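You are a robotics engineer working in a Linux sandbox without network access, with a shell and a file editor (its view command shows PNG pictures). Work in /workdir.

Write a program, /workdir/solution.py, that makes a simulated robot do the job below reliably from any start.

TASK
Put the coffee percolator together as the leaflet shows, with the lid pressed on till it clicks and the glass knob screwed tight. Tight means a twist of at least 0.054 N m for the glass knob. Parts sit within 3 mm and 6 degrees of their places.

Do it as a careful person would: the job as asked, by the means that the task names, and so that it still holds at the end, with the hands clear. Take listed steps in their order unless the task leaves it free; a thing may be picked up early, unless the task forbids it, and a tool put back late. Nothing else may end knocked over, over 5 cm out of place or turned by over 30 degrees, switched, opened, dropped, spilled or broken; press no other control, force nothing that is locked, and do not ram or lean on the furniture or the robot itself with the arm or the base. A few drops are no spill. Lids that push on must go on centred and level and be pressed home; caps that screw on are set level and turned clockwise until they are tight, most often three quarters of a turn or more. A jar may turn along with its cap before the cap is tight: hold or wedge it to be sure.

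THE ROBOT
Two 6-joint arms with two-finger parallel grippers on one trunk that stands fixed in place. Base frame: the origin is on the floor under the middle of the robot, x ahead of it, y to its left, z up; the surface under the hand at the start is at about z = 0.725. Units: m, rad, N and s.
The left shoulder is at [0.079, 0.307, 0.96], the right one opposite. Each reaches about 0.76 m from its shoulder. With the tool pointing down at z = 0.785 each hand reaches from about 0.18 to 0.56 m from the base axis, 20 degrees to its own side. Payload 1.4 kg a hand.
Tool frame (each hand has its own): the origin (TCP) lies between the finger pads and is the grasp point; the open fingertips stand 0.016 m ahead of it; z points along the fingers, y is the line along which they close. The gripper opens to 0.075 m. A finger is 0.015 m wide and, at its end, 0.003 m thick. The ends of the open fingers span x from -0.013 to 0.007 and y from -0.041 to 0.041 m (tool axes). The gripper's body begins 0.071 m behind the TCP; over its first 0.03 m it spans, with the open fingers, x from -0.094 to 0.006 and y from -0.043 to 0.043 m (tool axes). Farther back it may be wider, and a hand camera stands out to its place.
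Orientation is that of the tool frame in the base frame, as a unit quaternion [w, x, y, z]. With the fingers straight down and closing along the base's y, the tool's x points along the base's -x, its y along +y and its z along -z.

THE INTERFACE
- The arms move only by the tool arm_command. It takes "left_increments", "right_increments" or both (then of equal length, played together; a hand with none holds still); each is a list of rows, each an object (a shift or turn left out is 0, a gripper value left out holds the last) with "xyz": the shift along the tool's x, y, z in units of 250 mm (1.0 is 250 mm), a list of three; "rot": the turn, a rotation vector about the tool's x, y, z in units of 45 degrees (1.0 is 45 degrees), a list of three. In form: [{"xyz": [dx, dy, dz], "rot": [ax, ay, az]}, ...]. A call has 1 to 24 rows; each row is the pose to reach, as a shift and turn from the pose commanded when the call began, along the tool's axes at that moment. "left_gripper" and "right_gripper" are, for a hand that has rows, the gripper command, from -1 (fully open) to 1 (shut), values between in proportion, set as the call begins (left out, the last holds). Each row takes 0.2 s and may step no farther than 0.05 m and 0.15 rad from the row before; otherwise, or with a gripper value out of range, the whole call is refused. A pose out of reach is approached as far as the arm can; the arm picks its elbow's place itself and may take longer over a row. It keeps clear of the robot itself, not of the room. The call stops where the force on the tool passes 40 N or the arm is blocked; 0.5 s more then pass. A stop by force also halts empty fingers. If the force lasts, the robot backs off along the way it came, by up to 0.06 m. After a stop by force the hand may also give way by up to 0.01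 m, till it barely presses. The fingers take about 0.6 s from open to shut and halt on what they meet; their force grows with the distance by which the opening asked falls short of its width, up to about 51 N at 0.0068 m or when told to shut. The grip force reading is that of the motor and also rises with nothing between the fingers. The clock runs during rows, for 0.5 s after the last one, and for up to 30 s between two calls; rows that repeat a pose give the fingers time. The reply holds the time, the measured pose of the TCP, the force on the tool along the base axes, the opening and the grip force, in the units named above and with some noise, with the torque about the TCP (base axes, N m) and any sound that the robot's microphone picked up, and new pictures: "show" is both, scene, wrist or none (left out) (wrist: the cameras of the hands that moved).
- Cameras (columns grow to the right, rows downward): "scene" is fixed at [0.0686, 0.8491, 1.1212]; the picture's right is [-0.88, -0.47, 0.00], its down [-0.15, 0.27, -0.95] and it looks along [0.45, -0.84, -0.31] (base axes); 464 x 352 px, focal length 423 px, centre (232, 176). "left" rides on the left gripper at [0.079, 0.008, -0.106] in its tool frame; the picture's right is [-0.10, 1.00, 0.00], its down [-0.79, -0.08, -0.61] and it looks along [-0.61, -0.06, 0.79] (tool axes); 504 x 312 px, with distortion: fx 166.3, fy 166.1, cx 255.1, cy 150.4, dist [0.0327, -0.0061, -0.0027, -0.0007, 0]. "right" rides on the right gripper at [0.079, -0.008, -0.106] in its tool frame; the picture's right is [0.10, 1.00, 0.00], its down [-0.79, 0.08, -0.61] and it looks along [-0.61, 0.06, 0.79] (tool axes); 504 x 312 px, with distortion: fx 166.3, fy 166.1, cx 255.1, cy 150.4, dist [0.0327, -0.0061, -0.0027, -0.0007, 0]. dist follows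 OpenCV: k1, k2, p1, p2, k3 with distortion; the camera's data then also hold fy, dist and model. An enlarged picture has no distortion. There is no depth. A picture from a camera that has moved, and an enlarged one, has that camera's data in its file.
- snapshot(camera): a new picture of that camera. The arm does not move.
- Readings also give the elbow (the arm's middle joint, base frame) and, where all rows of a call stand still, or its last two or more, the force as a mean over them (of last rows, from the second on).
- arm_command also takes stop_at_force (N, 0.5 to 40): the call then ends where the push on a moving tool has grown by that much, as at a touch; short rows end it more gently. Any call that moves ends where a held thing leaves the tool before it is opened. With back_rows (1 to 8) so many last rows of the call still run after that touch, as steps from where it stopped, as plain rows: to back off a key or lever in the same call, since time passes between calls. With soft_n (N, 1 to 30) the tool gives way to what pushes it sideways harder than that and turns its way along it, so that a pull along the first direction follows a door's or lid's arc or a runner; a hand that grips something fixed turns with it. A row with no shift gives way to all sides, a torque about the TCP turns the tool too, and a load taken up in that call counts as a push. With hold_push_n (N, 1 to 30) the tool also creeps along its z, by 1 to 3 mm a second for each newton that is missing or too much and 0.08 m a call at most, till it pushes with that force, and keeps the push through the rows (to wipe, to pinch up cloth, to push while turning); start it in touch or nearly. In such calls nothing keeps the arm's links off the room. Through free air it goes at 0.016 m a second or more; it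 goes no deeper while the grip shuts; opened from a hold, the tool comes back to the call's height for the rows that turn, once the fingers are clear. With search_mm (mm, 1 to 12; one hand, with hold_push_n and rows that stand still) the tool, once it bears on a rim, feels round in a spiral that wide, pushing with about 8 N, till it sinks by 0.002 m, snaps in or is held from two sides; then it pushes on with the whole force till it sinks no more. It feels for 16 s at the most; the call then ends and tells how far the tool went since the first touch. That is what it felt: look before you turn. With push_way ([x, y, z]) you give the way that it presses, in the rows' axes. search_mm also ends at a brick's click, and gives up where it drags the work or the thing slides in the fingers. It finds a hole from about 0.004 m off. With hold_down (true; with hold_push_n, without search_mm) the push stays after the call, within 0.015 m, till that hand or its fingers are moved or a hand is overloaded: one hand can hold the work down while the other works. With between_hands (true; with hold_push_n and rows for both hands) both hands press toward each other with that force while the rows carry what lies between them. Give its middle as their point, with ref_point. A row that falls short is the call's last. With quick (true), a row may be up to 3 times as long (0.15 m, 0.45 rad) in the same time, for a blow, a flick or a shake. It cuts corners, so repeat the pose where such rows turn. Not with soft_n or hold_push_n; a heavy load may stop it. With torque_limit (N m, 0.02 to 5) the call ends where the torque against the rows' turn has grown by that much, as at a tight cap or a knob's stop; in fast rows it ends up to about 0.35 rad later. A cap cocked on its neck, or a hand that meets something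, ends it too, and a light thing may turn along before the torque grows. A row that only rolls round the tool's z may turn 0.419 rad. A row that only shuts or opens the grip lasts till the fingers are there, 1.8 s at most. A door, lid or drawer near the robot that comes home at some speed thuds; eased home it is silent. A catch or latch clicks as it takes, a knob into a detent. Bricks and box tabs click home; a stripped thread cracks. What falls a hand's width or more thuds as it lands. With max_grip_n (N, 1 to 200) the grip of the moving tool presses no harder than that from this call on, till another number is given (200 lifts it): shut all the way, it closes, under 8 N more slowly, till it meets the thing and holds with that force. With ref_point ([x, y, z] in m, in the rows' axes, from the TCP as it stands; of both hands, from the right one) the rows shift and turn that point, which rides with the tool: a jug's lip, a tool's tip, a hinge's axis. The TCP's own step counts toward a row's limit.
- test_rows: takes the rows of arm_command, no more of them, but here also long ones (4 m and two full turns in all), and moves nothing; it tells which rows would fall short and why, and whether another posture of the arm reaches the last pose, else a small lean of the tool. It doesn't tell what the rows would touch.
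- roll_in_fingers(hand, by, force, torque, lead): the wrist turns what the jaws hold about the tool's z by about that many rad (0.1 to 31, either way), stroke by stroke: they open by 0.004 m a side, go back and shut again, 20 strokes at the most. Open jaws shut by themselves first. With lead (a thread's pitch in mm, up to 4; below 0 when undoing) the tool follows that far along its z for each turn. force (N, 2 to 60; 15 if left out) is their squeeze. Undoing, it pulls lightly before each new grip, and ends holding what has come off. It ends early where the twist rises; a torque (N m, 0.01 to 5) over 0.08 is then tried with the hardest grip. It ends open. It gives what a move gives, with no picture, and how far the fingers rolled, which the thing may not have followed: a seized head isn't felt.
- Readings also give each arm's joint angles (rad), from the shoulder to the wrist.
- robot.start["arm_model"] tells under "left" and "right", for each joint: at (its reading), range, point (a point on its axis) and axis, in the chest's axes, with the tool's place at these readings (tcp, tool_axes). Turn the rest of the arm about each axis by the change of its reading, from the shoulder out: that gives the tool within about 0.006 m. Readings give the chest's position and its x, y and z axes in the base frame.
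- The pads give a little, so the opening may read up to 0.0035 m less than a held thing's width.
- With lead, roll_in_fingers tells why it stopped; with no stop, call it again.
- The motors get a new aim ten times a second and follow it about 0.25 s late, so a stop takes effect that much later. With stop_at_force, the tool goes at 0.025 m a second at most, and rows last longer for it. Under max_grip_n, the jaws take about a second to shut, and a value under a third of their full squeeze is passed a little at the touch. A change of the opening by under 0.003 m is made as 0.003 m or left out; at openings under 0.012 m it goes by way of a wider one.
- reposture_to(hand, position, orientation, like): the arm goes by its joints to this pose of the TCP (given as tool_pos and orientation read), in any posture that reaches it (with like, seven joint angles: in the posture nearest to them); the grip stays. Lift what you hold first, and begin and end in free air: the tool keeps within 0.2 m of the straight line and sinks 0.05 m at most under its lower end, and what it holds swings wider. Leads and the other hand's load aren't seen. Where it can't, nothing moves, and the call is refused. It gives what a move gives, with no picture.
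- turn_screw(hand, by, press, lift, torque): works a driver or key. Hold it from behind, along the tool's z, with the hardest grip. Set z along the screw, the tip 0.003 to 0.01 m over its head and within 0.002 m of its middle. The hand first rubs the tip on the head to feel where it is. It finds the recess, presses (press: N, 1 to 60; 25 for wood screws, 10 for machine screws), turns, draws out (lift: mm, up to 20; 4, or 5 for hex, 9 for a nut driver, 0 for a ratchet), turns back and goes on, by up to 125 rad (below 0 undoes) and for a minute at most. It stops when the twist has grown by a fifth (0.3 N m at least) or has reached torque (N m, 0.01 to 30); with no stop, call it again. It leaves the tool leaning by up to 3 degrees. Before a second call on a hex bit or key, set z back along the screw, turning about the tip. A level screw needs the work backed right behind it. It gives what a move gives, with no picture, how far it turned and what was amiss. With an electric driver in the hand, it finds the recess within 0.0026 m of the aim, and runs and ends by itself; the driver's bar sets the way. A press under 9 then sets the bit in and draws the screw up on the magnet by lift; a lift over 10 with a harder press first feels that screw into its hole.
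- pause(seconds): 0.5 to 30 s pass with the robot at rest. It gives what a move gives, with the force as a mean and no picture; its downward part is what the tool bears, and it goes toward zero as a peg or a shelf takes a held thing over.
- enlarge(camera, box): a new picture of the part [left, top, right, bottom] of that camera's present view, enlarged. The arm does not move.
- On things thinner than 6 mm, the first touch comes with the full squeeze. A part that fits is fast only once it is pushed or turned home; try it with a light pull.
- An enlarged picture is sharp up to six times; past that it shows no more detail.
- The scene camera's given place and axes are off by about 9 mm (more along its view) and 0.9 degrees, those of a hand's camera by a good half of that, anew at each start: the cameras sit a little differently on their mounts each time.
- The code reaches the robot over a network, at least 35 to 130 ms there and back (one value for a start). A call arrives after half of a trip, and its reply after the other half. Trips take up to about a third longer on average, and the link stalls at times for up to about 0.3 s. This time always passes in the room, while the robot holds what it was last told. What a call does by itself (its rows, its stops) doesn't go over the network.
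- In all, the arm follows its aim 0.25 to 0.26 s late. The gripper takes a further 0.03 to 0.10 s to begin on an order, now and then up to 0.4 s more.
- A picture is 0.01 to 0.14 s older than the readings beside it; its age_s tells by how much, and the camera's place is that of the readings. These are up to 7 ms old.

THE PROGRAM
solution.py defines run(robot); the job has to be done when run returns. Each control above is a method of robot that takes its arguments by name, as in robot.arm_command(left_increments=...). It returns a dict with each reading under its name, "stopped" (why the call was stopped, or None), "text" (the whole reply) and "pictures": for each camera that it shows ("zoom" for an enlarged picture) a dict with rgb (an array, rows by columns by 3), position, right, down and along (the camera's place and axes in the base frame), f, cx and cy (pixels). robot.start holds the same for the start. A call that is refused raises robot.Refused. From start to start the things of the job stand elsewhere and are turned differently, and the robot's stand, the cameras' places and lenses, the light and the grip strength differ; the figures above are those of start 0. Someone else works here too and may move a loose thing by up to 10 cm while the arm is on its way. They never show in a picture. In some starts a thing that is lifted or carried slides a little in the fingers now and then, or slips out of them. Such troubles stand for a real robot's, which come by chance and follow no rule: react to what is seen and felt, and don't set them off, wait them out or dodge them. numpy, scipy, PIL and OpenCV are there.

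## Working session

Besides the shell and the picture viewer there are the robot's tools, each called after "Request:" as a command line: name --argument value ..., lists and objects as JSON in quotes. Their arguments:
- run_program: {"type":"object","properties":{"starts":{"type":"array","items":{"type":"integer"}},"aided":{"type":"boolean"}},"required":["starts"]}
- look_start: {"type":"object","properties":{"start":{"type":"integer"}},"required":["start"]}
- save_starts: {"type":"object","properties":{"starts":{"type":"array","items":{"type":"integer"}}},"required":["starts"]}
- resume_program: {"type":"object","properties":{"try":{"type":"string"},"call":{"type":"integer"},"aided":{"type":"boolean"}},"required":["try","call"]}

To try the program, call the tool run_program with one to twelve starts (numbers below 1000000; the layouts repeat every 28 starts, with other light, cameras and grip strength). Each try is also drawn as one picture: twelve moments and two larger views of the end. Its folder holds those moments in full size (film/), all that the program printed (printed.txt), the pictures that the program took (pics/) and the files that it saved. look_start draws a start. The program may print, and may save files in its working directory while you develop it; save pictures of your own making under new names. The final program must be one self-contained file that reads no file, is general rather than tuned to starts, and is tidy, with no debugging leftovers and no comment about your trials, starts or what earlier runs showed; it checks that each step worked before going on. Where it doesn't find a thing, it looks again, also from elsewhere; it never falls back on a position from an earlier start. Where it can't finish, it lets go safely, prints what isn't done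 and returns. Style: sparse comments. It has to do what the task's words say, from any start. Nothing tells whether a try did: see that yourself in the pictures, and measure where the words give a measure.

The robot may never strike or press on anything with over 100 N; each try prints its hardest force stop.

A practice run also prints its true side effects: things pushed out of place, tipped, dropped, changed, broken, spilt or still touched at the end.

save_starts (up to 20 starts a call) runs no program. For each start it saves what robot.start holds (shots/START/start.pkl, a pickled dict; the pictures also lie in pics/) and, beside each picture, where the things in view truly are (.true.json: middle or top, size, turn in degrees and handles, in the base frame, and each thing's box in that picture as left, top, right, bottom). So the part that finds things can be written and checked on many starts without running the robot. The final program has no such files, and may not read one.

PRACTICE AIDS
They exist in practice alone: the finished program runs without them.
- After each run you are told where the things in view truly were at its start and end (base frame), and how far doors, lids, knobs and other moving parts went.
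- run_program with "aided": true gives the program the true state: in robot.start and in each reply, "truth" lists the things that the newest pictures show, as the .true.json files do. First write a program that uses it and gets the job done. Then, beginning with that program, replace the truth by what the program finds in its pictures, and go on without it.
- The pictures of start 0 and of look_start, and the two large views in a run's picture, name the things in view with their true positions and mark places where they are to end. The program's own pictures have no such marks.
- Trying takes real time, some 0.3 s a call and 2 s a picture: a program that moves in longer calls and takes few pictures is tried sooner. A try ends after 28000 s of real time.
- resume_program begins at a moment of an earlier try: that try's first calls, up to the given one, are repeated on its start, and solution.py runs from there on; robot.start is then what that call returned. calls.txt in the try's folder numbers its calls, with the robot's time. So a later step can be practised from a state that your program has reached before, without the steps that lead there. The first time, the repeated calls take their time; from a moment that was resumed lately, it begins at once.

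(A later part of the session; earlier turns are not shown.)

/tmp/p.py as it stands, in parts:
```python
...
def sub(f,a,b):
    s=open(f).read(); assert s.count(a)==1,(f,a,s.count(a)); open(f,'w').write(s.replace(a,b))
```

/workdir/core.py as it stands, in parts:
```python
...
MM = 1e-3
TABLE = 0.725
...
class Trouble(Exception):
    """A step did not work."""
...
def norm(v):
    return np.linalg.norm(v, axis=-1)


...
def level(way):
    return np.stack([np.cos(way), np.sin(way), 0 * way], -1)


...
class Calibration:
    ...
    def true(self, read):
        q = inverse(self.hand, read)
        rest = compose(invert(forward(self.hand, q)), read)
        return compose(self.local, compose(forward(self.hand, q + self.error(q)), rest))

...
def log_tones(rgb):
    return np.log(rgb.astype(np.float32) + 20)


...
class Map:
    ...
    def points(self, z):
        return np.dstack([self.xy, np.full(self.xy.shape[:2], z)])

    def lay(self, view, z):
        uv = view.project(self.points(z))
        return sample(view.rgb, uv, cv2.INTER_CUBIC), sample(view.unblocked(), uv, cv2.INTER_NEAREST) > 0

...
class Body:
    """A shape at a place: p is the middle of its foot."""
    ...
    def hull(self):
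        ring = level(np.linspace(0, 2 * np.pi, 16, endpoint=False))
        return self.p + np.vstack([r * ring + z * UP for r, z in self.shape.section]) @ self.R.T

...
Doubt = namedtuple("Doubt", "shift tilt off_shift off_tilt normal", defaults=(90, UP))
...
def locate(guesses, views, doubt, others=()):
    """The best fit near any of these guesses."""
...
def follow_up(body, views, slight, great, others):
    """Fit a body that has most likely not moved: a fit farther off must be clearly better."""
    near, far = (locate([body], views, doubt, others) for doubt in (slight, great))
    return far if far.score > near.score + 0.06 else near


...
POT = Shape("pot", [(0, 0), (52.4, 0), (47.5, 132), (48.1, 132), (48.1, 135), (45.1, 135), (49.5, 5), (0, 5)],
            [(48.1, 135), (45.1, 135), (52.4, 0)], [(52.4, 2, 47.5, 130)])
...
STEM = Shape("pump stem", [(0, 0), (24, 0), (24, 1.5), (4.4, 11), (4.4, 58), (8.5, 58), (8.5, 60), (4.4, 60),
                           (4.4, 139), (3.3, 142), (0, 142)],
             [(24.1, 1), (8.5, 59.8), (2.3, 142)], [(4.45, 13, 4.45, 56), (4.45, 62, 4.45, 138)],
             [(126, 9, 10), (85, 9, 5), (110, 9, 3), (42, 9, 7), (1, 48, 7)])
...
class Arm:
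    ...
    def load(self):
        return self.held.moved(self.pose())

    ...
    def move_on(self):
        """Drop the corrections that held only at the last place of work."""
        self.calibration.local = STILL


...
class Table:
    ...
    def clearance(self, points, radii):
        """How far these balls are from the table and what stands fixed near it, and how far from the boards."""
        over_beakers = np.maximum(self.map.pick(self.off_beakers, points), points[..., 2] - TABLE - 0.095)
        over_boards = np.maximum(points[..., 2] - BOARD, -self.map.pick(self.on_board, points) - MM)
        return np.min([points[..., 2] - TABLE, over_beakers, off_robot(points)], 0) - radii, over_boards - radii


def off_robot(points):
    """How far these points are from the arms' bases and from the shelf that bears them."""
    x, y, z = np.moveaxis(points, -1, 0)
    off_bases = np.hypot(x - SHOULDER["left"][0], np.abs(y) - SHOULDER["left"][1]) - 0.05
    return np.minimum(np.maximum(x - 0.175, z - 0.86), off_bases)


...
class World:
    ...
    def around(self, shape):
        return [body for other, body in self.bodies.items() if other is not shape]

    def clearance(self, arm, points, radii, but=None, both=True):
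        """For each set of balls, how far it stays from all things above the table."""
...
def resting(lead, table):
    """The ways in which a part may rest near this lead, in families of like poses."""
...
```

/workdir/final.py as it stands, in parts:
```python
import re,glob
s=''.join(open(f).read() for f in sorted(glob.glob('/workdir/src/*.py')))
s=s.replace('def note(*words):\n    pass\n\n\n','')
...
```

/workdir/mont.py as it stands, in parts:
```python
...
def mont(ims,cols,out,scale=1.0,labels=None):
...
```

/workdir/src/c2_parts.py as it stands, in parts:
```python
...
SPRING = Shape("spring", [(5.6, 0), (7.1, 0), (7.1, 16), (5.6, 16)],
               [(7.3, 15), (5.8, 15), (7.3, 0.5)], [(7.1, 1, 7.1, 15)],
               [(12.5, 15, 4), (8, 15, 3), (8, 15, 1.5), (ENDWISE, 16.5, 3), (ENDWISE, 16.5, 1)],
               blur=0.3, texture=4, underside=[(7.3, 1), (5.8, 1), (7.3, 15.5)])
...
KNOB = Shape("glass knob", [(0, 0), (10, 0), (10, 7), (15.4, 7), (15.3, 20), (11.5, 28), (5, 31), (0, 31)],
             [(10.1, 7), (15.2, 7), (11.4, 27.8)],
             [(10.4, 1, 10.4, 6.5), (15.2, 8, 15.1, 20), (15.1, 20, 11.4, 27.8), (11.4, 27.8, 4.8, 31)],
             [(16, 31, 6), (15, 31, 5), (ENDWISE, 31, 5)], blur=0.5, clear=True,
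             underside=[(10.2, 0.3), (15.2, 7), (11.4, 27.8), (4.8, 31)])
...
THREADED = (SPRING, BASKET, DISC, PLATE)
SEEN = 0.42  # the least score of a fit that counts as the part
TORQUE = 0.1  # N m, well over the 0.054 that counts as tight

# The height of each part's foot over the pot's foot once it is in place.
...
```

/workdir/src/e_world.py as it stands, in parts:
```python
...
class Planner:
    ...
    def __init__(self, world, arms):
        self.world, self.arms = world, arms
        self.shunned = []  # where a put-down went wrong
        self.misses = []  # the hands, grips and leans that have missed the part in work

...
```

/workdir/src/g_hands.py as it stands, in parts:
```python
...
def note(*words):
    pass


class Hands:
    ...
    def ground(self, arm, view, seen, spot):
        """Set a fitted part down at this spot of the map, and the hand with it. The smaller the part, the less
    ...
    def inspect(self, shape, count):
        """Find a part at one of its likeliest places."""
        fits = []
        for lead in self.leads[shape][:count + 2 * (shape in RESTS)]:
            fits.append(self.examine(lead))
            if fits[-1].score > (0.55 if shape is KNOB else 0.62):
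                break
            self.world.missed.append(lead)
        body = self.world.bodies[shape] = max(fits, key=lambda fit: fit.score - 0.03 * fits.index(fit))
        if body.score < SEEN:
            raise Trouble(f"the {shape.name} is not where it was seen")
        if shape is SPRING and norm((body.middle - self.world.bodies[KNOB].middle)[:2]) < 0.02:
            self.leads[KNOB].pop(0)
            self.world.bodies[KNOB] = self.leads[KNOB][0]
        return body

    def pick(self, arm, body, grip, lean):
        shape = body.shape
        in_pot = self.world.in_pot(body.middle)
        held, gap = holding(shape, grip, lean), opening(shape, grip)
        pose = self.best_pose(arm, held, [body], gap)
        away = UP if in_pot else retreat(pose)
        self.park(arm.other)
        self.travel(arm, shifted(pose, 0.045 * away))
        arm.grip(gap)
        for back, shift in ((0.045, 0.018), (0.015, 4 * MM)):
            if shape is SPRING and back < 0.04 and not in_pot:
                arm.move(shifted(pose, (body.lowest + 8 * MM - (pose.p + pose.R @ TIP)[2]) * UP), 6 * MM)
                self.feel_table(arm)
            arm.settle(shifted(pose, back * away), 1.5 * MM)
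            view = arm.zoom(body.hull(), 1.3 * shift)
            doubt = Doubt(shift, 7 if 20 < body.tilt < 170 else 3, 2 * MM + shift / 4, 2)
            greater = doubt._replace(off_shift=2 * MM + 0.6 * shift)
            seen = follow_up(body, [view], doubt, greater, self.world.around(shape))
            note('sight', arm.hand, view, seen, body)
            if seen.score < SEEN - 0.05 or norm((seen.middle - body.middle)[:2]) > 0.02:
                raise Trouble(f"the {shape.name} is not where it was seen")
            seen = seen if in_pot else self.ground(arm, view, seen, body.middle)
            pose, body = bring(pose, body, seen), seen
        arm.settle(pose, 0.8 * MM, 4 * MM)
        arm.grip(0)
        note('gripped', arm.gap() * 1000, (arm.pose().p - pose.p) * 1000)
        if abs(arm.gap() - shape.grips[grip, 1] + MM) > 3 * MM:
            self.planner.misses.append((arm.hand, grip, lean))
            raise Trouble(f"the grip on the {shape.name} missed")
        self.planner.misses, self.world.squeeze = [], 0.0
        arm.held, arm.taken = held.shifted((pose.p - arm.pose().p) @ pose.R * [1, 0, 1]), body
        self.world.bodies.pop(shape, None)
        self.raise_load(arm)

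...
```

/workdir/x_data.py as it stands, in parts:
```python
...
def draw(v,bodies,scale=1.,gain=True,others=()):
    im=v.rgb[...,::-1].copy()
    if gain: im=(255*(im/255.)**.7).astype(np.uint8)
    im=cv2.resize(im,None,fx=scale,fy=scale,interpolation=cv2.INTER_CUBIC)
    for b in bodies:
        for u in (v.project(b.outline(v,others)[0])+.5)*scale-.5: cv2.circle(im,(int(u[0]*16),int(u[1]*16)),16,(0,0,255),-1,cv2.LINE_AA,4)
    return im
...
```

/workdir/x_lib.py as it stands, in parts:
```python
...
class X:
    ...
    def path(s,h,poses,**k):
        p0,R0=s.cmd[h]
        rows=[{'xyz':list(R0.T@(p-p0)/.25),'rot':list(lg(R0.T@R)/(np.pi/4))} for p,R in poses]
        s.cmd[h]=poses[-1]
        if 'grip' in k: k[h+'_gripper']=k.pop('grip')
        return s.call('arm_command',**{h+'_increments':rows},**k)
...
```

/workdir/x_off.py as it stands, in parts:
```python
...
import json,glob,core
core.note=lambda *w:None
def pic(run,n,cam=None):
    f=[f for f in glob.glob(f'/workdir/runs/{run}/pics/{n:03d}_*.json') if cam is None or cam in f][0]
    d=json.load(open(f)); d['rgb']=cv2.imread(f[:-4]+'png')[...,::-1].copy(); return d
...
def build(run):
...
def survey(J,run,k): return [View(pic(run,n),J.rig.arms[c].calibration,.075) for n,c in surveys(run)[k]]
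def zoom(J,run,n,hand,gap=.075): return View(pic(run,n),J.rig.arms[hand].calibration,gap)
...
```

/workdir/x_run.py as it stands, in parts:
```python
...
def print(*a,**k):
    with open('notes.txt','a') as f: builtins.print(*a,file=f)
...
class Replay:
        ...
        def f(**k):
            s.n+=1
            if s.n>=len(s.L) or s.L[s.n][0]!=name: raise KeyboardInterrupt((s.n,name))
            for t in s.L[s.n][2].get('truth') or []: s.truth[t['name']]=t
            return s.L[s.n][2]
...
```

```bash
cd /workdir; cat /tmp/o1.txt /tmp/o2.txt; ls /tmp/off_*; grep -n "print" x_run.py | head -3; tail -60 notes.txt
```

```text
/tmp/off_038_start17.pkl
/tmp/off_038_start20.pkl
/tmp/off_038_start22.pkl
/tmp/off_038_start23.pkl
4:def print(*a,**k):
5:    with open('notes.txt','a') as f: builtins.print(*a,file=f)
6:core.print=print
mount 0.5706206553814721
mount 0.7317452442629555
mount 0.6510175098918847
mount 0.6552333094458486
misfit 0.0014905511108698323
[array([ 0. , -0.2, -0.2, -3.3, -1.8, -1.8]), array([ 0. , -0.4, -0.5, -1.1, -0.6, -3.7])]
misfit 0.002300427365294829
[array([-0. ,  0.2,  0.1, -0.5, -0.7,  0.9]), array([ 0. , -0.1, -0.5, -4.9,  0.6, -0. ])]
[array([-0.4, -0.2, -0.2, -3.3, -1.8, -1.8,  1.8,  1.4,  3.4]), array([-0. , -0.4, -0.5, -1.1, -0.6, -3.7,  2.3,  1.3,  3.5])]
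[array([ 1.3,  0.2,  0.1, -0.5, -0.7,  0.9,  2. ,  1.5,  3.5]), array([ 2.9, -0.1, -0.5, -4.9,  0.6, -0. ,  2.1,  1.4,  3.5])]
038_start20
  basket [0.288 0.308] t0 0.00 [ 0.49 -0.25] t0 0.00
  lid [ 0.514 -0.24 ] t0 0.00 [0.508 0.466] t0 0.00
  filter disc [ 0.224 -0.042] t0 0.00 [ 0.278 -0.208] t0 0.00
  spreader plate [0.506 0.452] t0 0.00 [ 0.278 -0.08 ] t0 0.00
  pump stem [0.446 0.354] t1 0.78 [0.37  0.477] t99 0.46 [ 0.324 -0.041] t100 0.41 [ 0.25  -0.161] t99 0.39 [ 0.256 -0.166] t94 0.36 [0.545 0.32 ] t98 0.33
  glass knob [ 0.274 -0.208] t0 0.00 [ 0.35 -0.06] t0 0.00
  spring [ 0.348 -0.05 ] t0 0.00 [ 0.274 -0.208] t0 0.00
038_start23
  basket [0.258 0.428] t0 0.00 [0.428 0.458] t0 0.00
  lid [ 0.304 -0.078] t0 0.00 [0.46  0.474] t0 0.00
  filter disc [ 0.428 -0.154] t0 0.00 [ 0.508 -0.19 ] t0 0.00
  spreader plate [0.446 0.472] t0 0.00 [ 0.516 -0.204] t0 0.00
  pump stem [0.507 0.477] t103 0.51 [0.22  0.429] t102 0.51 [0.513 0.451] t99 0.48 [0.425 0.337] t94 0.45 [0.357 0.329] t94 0.40 [ 0.54  -0.253] t97 0.37
  glass knob [ 0.506 -0.19 ] t0 0.00 [ 0.404 -0.016] t0 0.00
  spring [ 0.402 -0.018] t0 0.00 [ 0.506 -0.19 ] t0 0.00
mount 0.6770936098586221
mount 0.669904394168926
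mount 0.6842767434718249
mount 0.7145083279110183
misfit 0.0016448850907063149
[array([-0. , -0.3, -0.2,  1.7,  0.4,  2.2]), array([ 0. , -0.2,  0.4,  8.6,  1.9, -1.7])]
misfit 0.0014464913455646045
[array([ 0. ,  0. , -0. , -0.3,  0.2,  0.9]), array([-0. , -0.5, -0.5, -1.8,  0.6, -3.3])]
[array([-5.2, -0.3, -0.2,  1.7,  0.4,  2.2,  2.3,  1.5,  3.5]), array([ 0.2, -0.2,  0.4,  8.6,  1.9, -1.7,  2.2,  1.7,  3.6])]
[array([-0.9,  0. , -0. , -0.3,  0.2,  0.9,  2.3,  1.4,  3.4]), array([ 0.5, -0.5, -0.5, -1.8,  0.6, -3.3,  2. ,  1.4,  3.5])]
038_start22
  basket [0.424 0.294] t0 0.00 [0.53 0.39] t0 0.00
  lid [ 0.532 -0.134] t0 0.00 [0.564 0.384] t0 0.00
  filter disc [ 0.548 -0.256] t0 0.00 [ 0.426 -0.204] t0 0.00
  spreader plate [0.552 0.388] t0 0.00 [0.318 0.422] t0 0.00
  pump stem [0.567 0.271] t2 0.57 [0.368 0.46 ] t95 0.51 [ 0.294 -0.043] t102 0.39 [ 0.53  -0.062] t96 0.38 [ 0.465 -0.148] t98 0.32 [ 0.316 -0.369] t100 0.32
  glass knob [ 0.424 -0.202] t0 0.00 [0.544 0.294] t0 0.00
  spring [ 0.266 -0.18 ] t0 0.00 [ 0.424 -0.202] t0 0.00
038_start17
  basket [0.314 0.338] t0 0.00 [0.418 0.416] t0 0.00
  lid [ 0.416 -0.09 ] t0 0.00 [0.436 0.444] t0 0.00
  filter disc [ 0.236 -0.102] t0 0.00 [0.536 0.332] t0 0.00
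  spreader plate [0.436 0.432] t0 0.00 [0.512 0.42 ] t0 0.00
  pump stem [0.555 0.335] t1 0.86 [0.327 0.458] t96 0.51 [0.342 0.553] t99 0.46 [0.342 0.553] t99 0.46 [ 0.516 -0.149] t96 0.44 [0.601 0.201] t99 0.40
  glass knob [ 0.51  -0.146] t0 0.00 [0.236 0.238] t0 0.00
  spring [0.228 0.26 ] t0 0.00 [ 0.51  -0.146] t0 0.00
```

```bash
cd /workdir; export OMP_NUM_THREADS=1; : > notes.txt; sed -i 's/^core.note=lambda \*w:None/core.note=lambda *w:None\nprint=builtins.print/' x_off.py; cat > x_o1.py <<'E'
from x_off import *
run='038_start23'; J=build(run); W=J.world
T=[t for f in glob.glob('shots/23/pics/*.true.json') for t in (lambda d:d if isinstance(d,list) else d.get('things',d))(json.load(open(f))) if 'stem' in t['name']]; print(T[:1])
ims=[]
for n,hand in ((51,'left'),(55,'left'),(68,'left'),(72,'left'),(117,'left'),(121,'left'),(196,'left'),(200,'left'),(210,'left'),(213,'left'),(216,'right'),(220,'right')):
    p=pic(run,n); hand='left' if p['position'][1]>0.05 else 'right'
    v=zoom(J,run,n,hand)
    d=v.R@np.r_[(v.size/2-v.centre)/v.f,1]; c=v.p+d*(.74-v.p[2])/d[2]
    leads=[Body(STEM,[.497,.305,TABLE])] if n in(196,210,213) else []
    if not leads:
        leads=[Body(STEM,np.r_[c[:2]+.06*level(a)[:2],TABLE]) for a in np.arange(4)*np.pi/2]
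    fits=[locate(f,[v],Doubt(.017,7,6*MM,2),W.around(STEM)) for l in leads for f in resting(l,W.table)]
    b=max(fits,key=lambda b:b.score); print(n,hand,c.round(3),[round(f.score,2) for f in fits],b.p.round(3),b.tilt,flush=True)
    ims.append(draw(v,[b]))
mont(ims,4,'/tmp/a.png',.75)
E
timeout 200 python3 x_o1.py; cat x_fe.py | head -50; ls -la fin.pkl det.pkl; cat x_fin.py | head -50
```

```text
[{'name': 'pump stem', 'centre': [0.518, 0.238, 0.739], 'size': [0.048, 0.048, 0.142], 'yaw': 1.0, 'tilt': 98, 'foot_top_z': [0.696, 0.782], 'box': [229, 202, 249, 228]}]
51 left [0.535 0.484 0.74 ] [np.float64(0.24), np.float64(0.48), np.float64(0.26), np.float64(0.44), np.float64(0.41), np.float64(0.42), np.float64(0.22), np.float64(0.5)] [0.56  0.405 0.751] 98.27343773057615
55 left [0.526 0.459 0.74 ] [np.float64(0.14), np.float64(0.41), np.float64(0.25), np.float64(0.38), np.float64(0.2), np.float64(0.41), np.float64(0.19), np.float64(0.51)] [0.547 0.378 0.751] 96.78933428227167
68 left [0.527 0.446 0.74 ] [np.float64(0.25), np.float64(0.5), np.float64(0.21), np.float64(0.45), np.float64(0.27), np.float64(0.35), np.float64(0.27), np.float64(0.59)] [0.552 0.385 0.759] 97.62603470441647
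72 left [0.606 0.409 0.74 ] [np.float64(0.29), np.float64(0.4), np.float64(0.19), np.float64(0.36), np.float64(0.15), np.float64(0.26), np.float64(0.35), np.float64(0.58)] [0.574 0.37  0.754] 97.76714934068228
117 left [0.528 0.438 0.74 ] [np.float64(0.22), np.float64(0.53), np.float64(0.22), np.float64(0.41), np.float64(0.27), np.float64(0.31), np.float64(0.26), np.float64(0.56)] [0.556 0.386 0.754] 97.15483763114412
121 left [0.608 0.408 0.74 ] [np.float64(0.28), np.float64(0.39), np.float64(0.2), np.float64(0.34), np.float64(0.15), np.float64(0.43), np.float64(0.33), np.float64(0.58)] [0.574 0.371 0.752] 98.32359043524698
196 left [0.521 0.312 0.74 ] [np.float64(0.29), np.float64(0.64)] [0.511 0.318 0.746] 98.74683707372496
200 left [0.608 0.406 0.74 ] [np.float64(0.29), np.float64(0.43), np.float64(0.19), np.float64(0.35), np.float64(0.16), np.float64(0.27), np.float64(0.36), np.float64(0.57)] [0.581 0.372 0.757] 98.14496457742158
210 left [0.524 0.288 0.74 ] [np.float64(0.28), np.float64(0.64)] [0.517 0.319 0.742] 99.68384699271454
213 left [0.503 0.322 0.74 ] [np.float64(0.24), np.float64(0.87)] [0.52  0.318 0.737] 97.27378555822122
216 right [0.505 0.006 0.74 ] [np.float64(0.45), np.float64(0.63), np.float64(0.21), np.float64(0.4), np.float64(0.25), np.float64(0.42), np.float64(0.13), np.float64(0.41)] [0.599 0.012 0.753] 98.06348802124465
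220 right [0.593 0.083 0.74 ] [np.float64(0.29), np.float64(0.3), np.float64(0.2), np.float64(0.57), np.float64(0.15), np.float64(0.36), np.float64(0.35), np.float64(0.6)] [0.599 0.009 0.752] 96.78609055250887
from x_run import *
def make(K,TH,WIDE=2):
  def find_edges(view, points, tangents, reach, sigma):
    uv, n = normals(view, points, tangents)
    step = sigma / 2
    s = np.arange(-int(reach / step) - 3, int(reach / step) + 4) * step
    tones = view.tones(0.8 * sigma)
    strips = [sample(tones, (uv + n[:, ::-1] * [t, -t] * sigma)[:, None] + n[:, None] * s[:, None]) for t in (-WIDE, 0, WIDE)]
    strip = sum(strips) / 3
    slope = np.sqrt(((strip[:, 2:] - strip[:, :-2]) ** 2).mean(2))
    skew = (((strips[2] - strips[0])[:, 2:-2] / (2*WIDE)) ** 2).mean(2)
    before, here, after = slope[:, :-2], slope[:, 1:-1], slope[:, 2:]
    strength = here ** 2 / (here ** 2 + K * skew + TH ** 2) * ((here >= before) & (here > after))
    s = s[2:-2]
    k = np.arange(len(uv)), (strength * here ** 0.2 * np.exp(-(s / reach) ** 2)).argmax(1)
    bend = np.minimum(2 * (before[k] - 2 * here[k] + after[k]), -1e-9)
    offset = s[k[1]] + step * np.clip((before[k] - after[k]) / bend, -0.5, 0.5)
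    return uv, n, offset, strength[k] * view.contains(uv, 3)
  return find_edges
-rw-r--r-- 1 agent agent 197697692 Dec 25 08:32 det.pkl
-rw-r--r-- 1 agent agent      2482 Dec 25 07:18 fin.pkl
from x_data import *
from scipy.optimize import least_squares
def lines(P,gap):
    xn,x1,x2,x3,x4,t0,t1,t2,zk,t3,t4,y0,xk=P
    inner=[(xn,y0,16),(x1,y0,16),(x2,y0,4),(x3,y0,-8),(x4,y0,-24)]
    outer=[(xn,y0,16),(xn,t0,16),(xn,t1,4),(xk,t2,zk),(xk,t3,-25),(xk,t4,-38)]
    pts=[];tan=[]
    for side in(-1,1):
        for L,ns in((inner,(8,8,8,8)),(outer,(4,8,8,8,8))):
            L=(np.array(L)*MM+[0,gap/2,0])*[1,side,1]
            for a,b,n in zip(L,L[1:],ns):
                pts.append(a+(b-a)*((np.arange(n)+.5)/n)[:,None]); tan.append(np.tile(unit(b-a),(n,1)))
    return np.vstack(pts),np.vstack(tan)
P=np.array([6,-6,-17,-29,-45,3,5,8,-14,12,16,0,6.])
cams=[]
for r in RUNS:
    rig,V=dataset(r,None)
    for h in HANDS:
        vs=[v for v in V if v.tag=='finger' and v.hand==h]
        if vs: cams.append([r,h,vs,np.zeros(6)])
    del V
def put(v,x):
    m=v.calibration.given_mount; R=turn(x[3:]); v.tool=Pose(np.zeros(3),np.eye(3))
    v.p,v.R=compose(Pose(x[:3]+TIP-R@TIP,R),m)
sh=grid((.012,.012,.012),.001)
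for c in cams:
    sc=0
    for v in c[2]:
        put(v,c[3]); sc=sc+sweep(v,edge_field(v,3),*lines(P,v.gap),sh)
    c[3][:3]=-sh[sc.argmax()]
for it,reach in enumerate((12,8,6,4,3,3,2.5,2.5)):
    D=[]
    for k,c in enumerate(cams):
        for v in c[2]:
            put(v,c[3]); uv,n,o,s=find_edges(v,*lines(P,v.gap),reach,max(1,reach/5)); D.append((k,v,uv+n*o[:,None],n,s))
    def res(x):
        Q=x[:len(P)]; X=x[len(P):].reshape(-1,6)*MM; out=[]
        for k,v,t,n,s in D:
            put(v,X[k]); r=((v.project(lines(Q,v.gap)[0])-t)*n).sum(1)/(reach*.25); out.append(np.sqrt(s*.3*np.log1p(r*r))*np.sign(r))
        return np.r_[np.concatenate(out),(X/[.003,.003,.003,.007,.007,.007]).ravel(),(Q[[0,12]]-6.3)/.7,Q[11]/.3]
    x=np.r_[P,np.concatenate([c[3] for c in cams])/MM]
    r0=res(x); J=np.zeros((len(r0),len(x)))
    for rep in range(2):
        r0=res(x)
        for j in range(len(P)):
            e=np.zeros(len(x)); e[j]=.02; J[:,j]=(res(x+e)-r0)/.02
        own=np.concatenate([np.full(len(d[4]),d[0]) for d in D]+[np.repeat(np.arange(len(cams)),6),[-1]*3])
        for j in range(6):
            e=np.zeros(len(x)); e[len(P)+j::6]=.02; d=(res(x+e)-r0)/.02
            for k in range(len(cams)): J[:,len(P)+6*k+j]=d*(own==k)
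```

View /tmp/a.png

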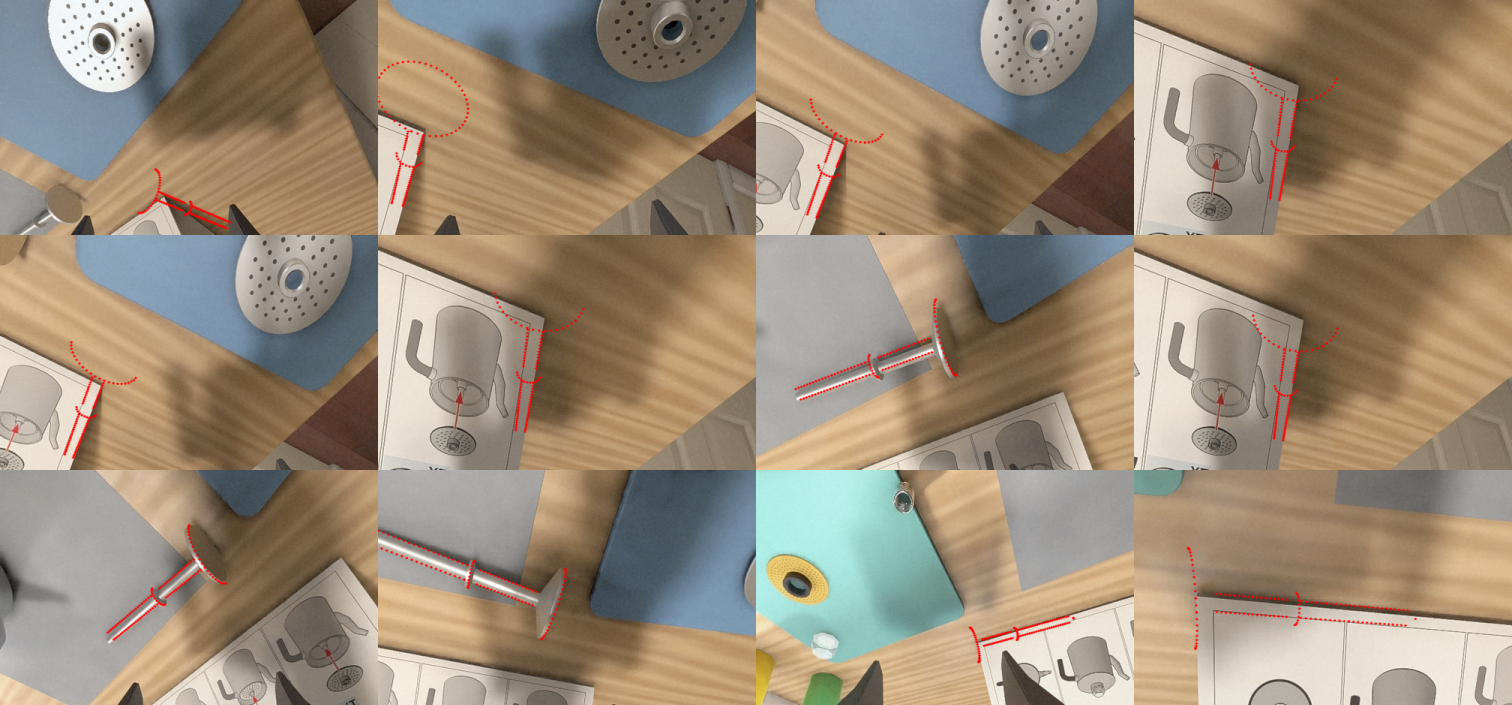

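```bash
cd /workdir; grep -l "det.pkl" x_*.py; cat x_d5.py | head -40; python3 - <<'E'
import json,glob,os
for d in sorted(glob.glob('/workdir/shots/*'),key=lambda d:int(os.path.basename(d))):
    T={}
    for f in glob.glob(d+'/pics/*.true.json'):
        x=json.load(open(f)); x=x if isinstance(x,list) else x.get('things',x)
        for t in x: T[t['name']]=t
    s=T.get('pump stem')
    if s and s['tilt']>20: print(os.path.basename(d),int(os.path.basename(d))%28,s['centre'],s['yaw'],[os.path.basename(r) for r in glob.glob(f'/workdir/runs/*_start{os.path.basename(d)}')][-3:])
E
ls shots | tr '\n' ' '; grep -H "stock" runs/*/notes.txt | grep -E "stem \[[^]]*\] t" | cut -d/ -f2 | uniq | tr '\n' ' '
```

```text
x_d1.py
x_d2.py
x_d3.py
x_d4.py
x_d5.py
x_m1.py
from x_d1 import *
D=pickle.load(open('det.pkl','rb'))
def spot(rgb,r,out,lw):
    t=np.log(cv2.medianBlur(rgb,5).astype(np.float32)+20)
    res=0
    circle=np.zeros((2*out+1,)*2,np.uint8); cv2.circle(circle,(out,out),out,1)
    for m,w in ((t.min(2)-t.max(2),1),(t.mean(2),lw),(-t.mean(2),lw)):
        res=res+w*np.clip(cv2.GaussianBlur(m,(0,0),r)-cv2.dilate(cv2.blur(m,(3,3)),circle),0,.3)
    return res
ims=[]
for run,(T,F,truth) in D.items():
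    M=T.map; P=M.points(0).reshape(-1,3)[:,:2]; ok=(M.pick(T.among_boards,P)>-.13)&T.seen.ravel()&(M.pick(T.off_beakers,P)>.02)
    L=pickle.load(open(run+'/laid.pkl','rb')); out=run[9:].ljust(8); taken=[]
    for n,m in dict(pot=ring(F[.86],.0466),basket=ring(F[.77],.035),lid=ring(F[.738],.0495),disc=ring(F[.738],.0284)+ring(F[.738],.012),plate=ring(F[.738],.0374)).items():
        s=np.where(ok,m.ravel(),-1)
        for p,r in taken: s[norm(P-p)<r]=-1
        taken.append((P[s.argmax()],SH[n].radius+.008))
    W=sum(w.astype(np.float32) for _,w in L)+30
    for n,r,o,lw in (('stem',4,20,.3),('knob',3,16,.3),('spring',1.5,10,.3)):
        m=cv2.GaussianBlur(sum(spot(rgb,r,o,lw)*w for rgb,w in L)/W,(0,0),1.5); t=truth[n]
        if n=='spring': ims.append(np.clip(m*ok.reshape(m.shape)*1500,0,255).astype(np.uint8)[::-1,::-1,None].repeat(3,2))
        if not t: continue
        s=np.where(ok,m.ravel(),-1)
        for p,r in taken: s[norm(P-p)<r]=-1
        pk=peaks(s,P,.025,12); d=np.minimum(norm(P[pk]-t[0][:2]),norm(P[pk]-t[1][:2])); hit=np.nonzero(d<(.11 if n[:4]=='stem' and t[2]>45 else .03))[0]
        if len(hit): k=hit[0]; o=[s[j] for j in pk if j!=pk[k]]; out+=f' {n} #{k} {s[pk[k]]:.3f}/{max(o+[0]):.3f}'; taken.append((P[pk[k]],SH[n].radius+.008))
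        else: out+=f' {n} MISS     '
    print(out,flush=True)
mont(ims,3,'v/a.png',.8)
1 1 [0.781, 0.306, 0.739] -122.0 ['007_start1', '023_start1']
4 4 [0.775, 0.482, 0.739] -48.0 ['007_start4', '023_start4']
12 12 [0.725, 0.359, 0.739] 99.0 ['017_start12', '023_start12', '007_start12']
23 23 [0.518, 0.238, 0.739] 1.0 ['038_start23']
0 1 10 11 12 13 17 2 20 22 23 3 4 5 6 7 8 9 017_start12 019_start2 023_start1 023_start12 023_start4 027_start29 027_start32 027_start40 029_start36 029_start57 030_start60 030_start68 032_start85 032_start88 032_start96 
```

```bash
cd /workdir; cat /tmp/p.py; cat > /tmp/e1.py <<'E'
import sys; sys.path.insert(0,'/tmp')
from p import sub
sub('e_world',"""        cost += 20 * (self.clearance(arm, sight, 0.0, but, both=False) < 0.012) * (but is not POT)
""","""        cost += 20 * (self.clearance(arm, sight, 0.0, but, both=False) < 0.012) * (but is not POT)
        cost += 2000 * np.maximum(but.radius + 8 * MM - off_robot(sight).min(1), 0)
""")
sub('e_world',"slant, but=None, ahead","slant, but, ahead")
E
```

```text
import re
def sub(f,a,b):
    s=open(f).read(); assert s.count(a)==1,(f,a,s.count(a)); open(f,'w').write(s.replace(a,b))
```

```bash
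cd /workdir; export OMP_NUM_THREADS=1; cat > /tmp/e1.py <<'E'
import sys,os; sys.path.insert(0,'/tmp'); os.chdir('/workdir/src')
from p import sub
sub('e_world.py',"""        cost += 20 * (self.clearance(arm, sight, 0.0, but, both=False) < 0.012) * (but is not POT)
""","""        cost += 20 * (self.clearance(arm, sight, 0.0, but, both=False) < 0.012) * (but is not POT)
        cost += 2000 * np.maximum(but.radius + 8 * MM - off_robot(sight).min(1), 0)
""")
sub('e_world.py',"slant, but=None, ahead","slant, but, ahead")
sub('g_hands.py',"""        if shape is SPRING and norm((body.middle - self.world.bodies[KNOB].middle)[:2]) < 0.02:
            self.leads[KNOB].pop(0)
            self.world.bodies[KNOB] = self.leads[KNOB][0]
        return body
""","""        if body.score > SURE or shape is SPRING:
            self.displace(body)
        return body

    def displace(self, body):
        \"\"\"Another part that was thought to be where this one is found most likely lies where this one was sought.\"\"\"
        for other in self.world.around(body.shape):
            shape, reach = other.shape, max(body.shape.radius, other.shape.radius, 0.02)
            if shape not in (POT, *self.world.fitted) and norm((other.middle - body.middle)[:2]) < reach:
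                leads = [Body(shape, self.leads[body.shape][0].p), *self.leads[shape]]
                self.leads[shape] = [lead for lead in leads if norm((lead.middle - body.middle)[:2]) > reach] or leads
                self.world.bodies[shape] = self.leads[shape][0]
""")
sub('g_hands.py',"(0.55 if shape is KNOB else 0.62):\n                break","SURE - 0.07 * (shape is KNOB):\n                break")
sub('c2_parts.py',"SEEN = 0.42  # the least score of a fit that counts as the part\n","SEEN = 0.42  # the least score of a fit that counts as the part\nSURE = 0.62  # the score that ends the search\n")
sub('g_hands.py',"""            view = arm.zoom(body.hull(), 1.3 * shift)
            doubt = Doubt(shift, 7 if 20 < body.tilt < 170 else 3, 2 * MM + shift / 4, 2)
            greater = doubt._replace(off_shift=2 * MM + 0.6 * shift)
            seen = follow_up(body, [view], doubt, greater, self.world.around(shape))
            note('sight', arm.hand, view, seen, body)
            if seen.score < SEEN - 0.05 or norm((seen.middle - body.middle)[:2]) > 0.02:
                raise Trouble(f"the {shape.name} is not where it was seen")
            seen = seen if in_pot else self.ground(arm, view, seen, body.middle)
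""","""            view, seen = self.sight(arm, body, shift, 0 if in_pot else shift * min(len(self.planner.misses) - 1, 3) / 2)
            seen = seen if in_pot else self.ground(arm, view, seen, body.middle)
""")
sub('g_hands.py',"""    def pick(self, arm, body, grip, lean):
        shape = body.shape
""","""    def sight(self, arm, body, shift, leeway):
        \"\"\"Fit a part again from close by. A small offset is the hand's own; so is a greater one that comes again.\"\"\"
        view = arm.zoom(body.hull(), 1.3 * (shift + leeway))
        doubt = Doubt(shift, 7 if 20 < body.tilt < 170 else 3, 2 * MM + shift / 4, 2)
        greater = doubt._replace(shift=shift + leeway, off_shift=2 * MM + 0.6 * shift)
        seen = follow_up(body, [view], doubt, greater, self.world.around(body.shape))
        note('sight', arm.hand, view, seen, body, leeway)
        off = norm((seen.middle - body.middle)[:2])
        if seen.score < SEEN + (0.05 if off > 0.02 else -0.05) or off > 0.027 + leeway:
            raise Trouble(f"the {body.shape.name} is not where it was seen")
        return view, seen

    def pick(self, arm, body, grip, lean):
        shape = body.shape
        self.planner.misses.append((arm.hand, grip, lean))  # until the grip has worked
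""")
sub('g_hands.py',"""            self.planner.misses.append((arm.hand, grip, lean))
            raise""","""            raise""")
sub('e_world.py',"that have missed the part in work","that have failed on the part in work")
E
python3 /tmp/e1.py; ./build.sh
cat > x_o2.py <<'E'
from x_off import *
import x_off
def load_job(run):
    ck=f'runs/{run}/ck_stem.pkl'
    if os.path.exists(ck):
        J=pickle.load(open(ck,'rb'))[0]
        for a in J.arms: a.move_on()
        return J
    return build(run)
def layers(grid,views):
    tot,count=0,30
    for view in views:
        rgb, seen = grid.lay(view, TABLE + 0.014)
        distance = norm(grid.points(TABLE) - view.p)
        weight = cv2.erode(seen.astype(np.uint8), np.ones((9, 9), np.uint8)) * (distance < 0.55) / distance ** 4
        tones=log_tones(rgb); base=log_tones(cv2.medianBlur(rgb,31)); odd=tones-base
        L=[np.clip(np.ptp(base,axis=2)-np.ptp(tones,axis=2),0,.3),np.clip(odd.mean(2),0,.3),np.clip(-odd.mean(2),0,.3)]
        tot=tot+weight*np.array(L); count=count+weight
    return tot/count
if __name__=='__main__':
    ims=[]
    for run in sys.argv[2:]:
        J=load_job(run); vs=survey(J,run,0); T=J.world.table
        L=layers(T.map,vs); pickle.dump((L,T),open(f'/tmp/lay_{run}.pkl','wb'))
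        ims.append(np.clip(np.exp(T.tones)-20,0,255).astype(np.uint8)[::-1,::-1,::-1])
        ims.append(np.clip(np.moveaxis(L,0,2)*1000*(.4+.6*(T.top&~T.leaflet))[...,None],0,255).astype(np.uint8)[::-1,::-1])
    mont(ims,2,sys.argv[1],1.0)
E
timeout 100 python3 x_o2.py /tmp/a.png 038_start23 032_start85 032_start88 032_start96
```

```text
(no output)
```

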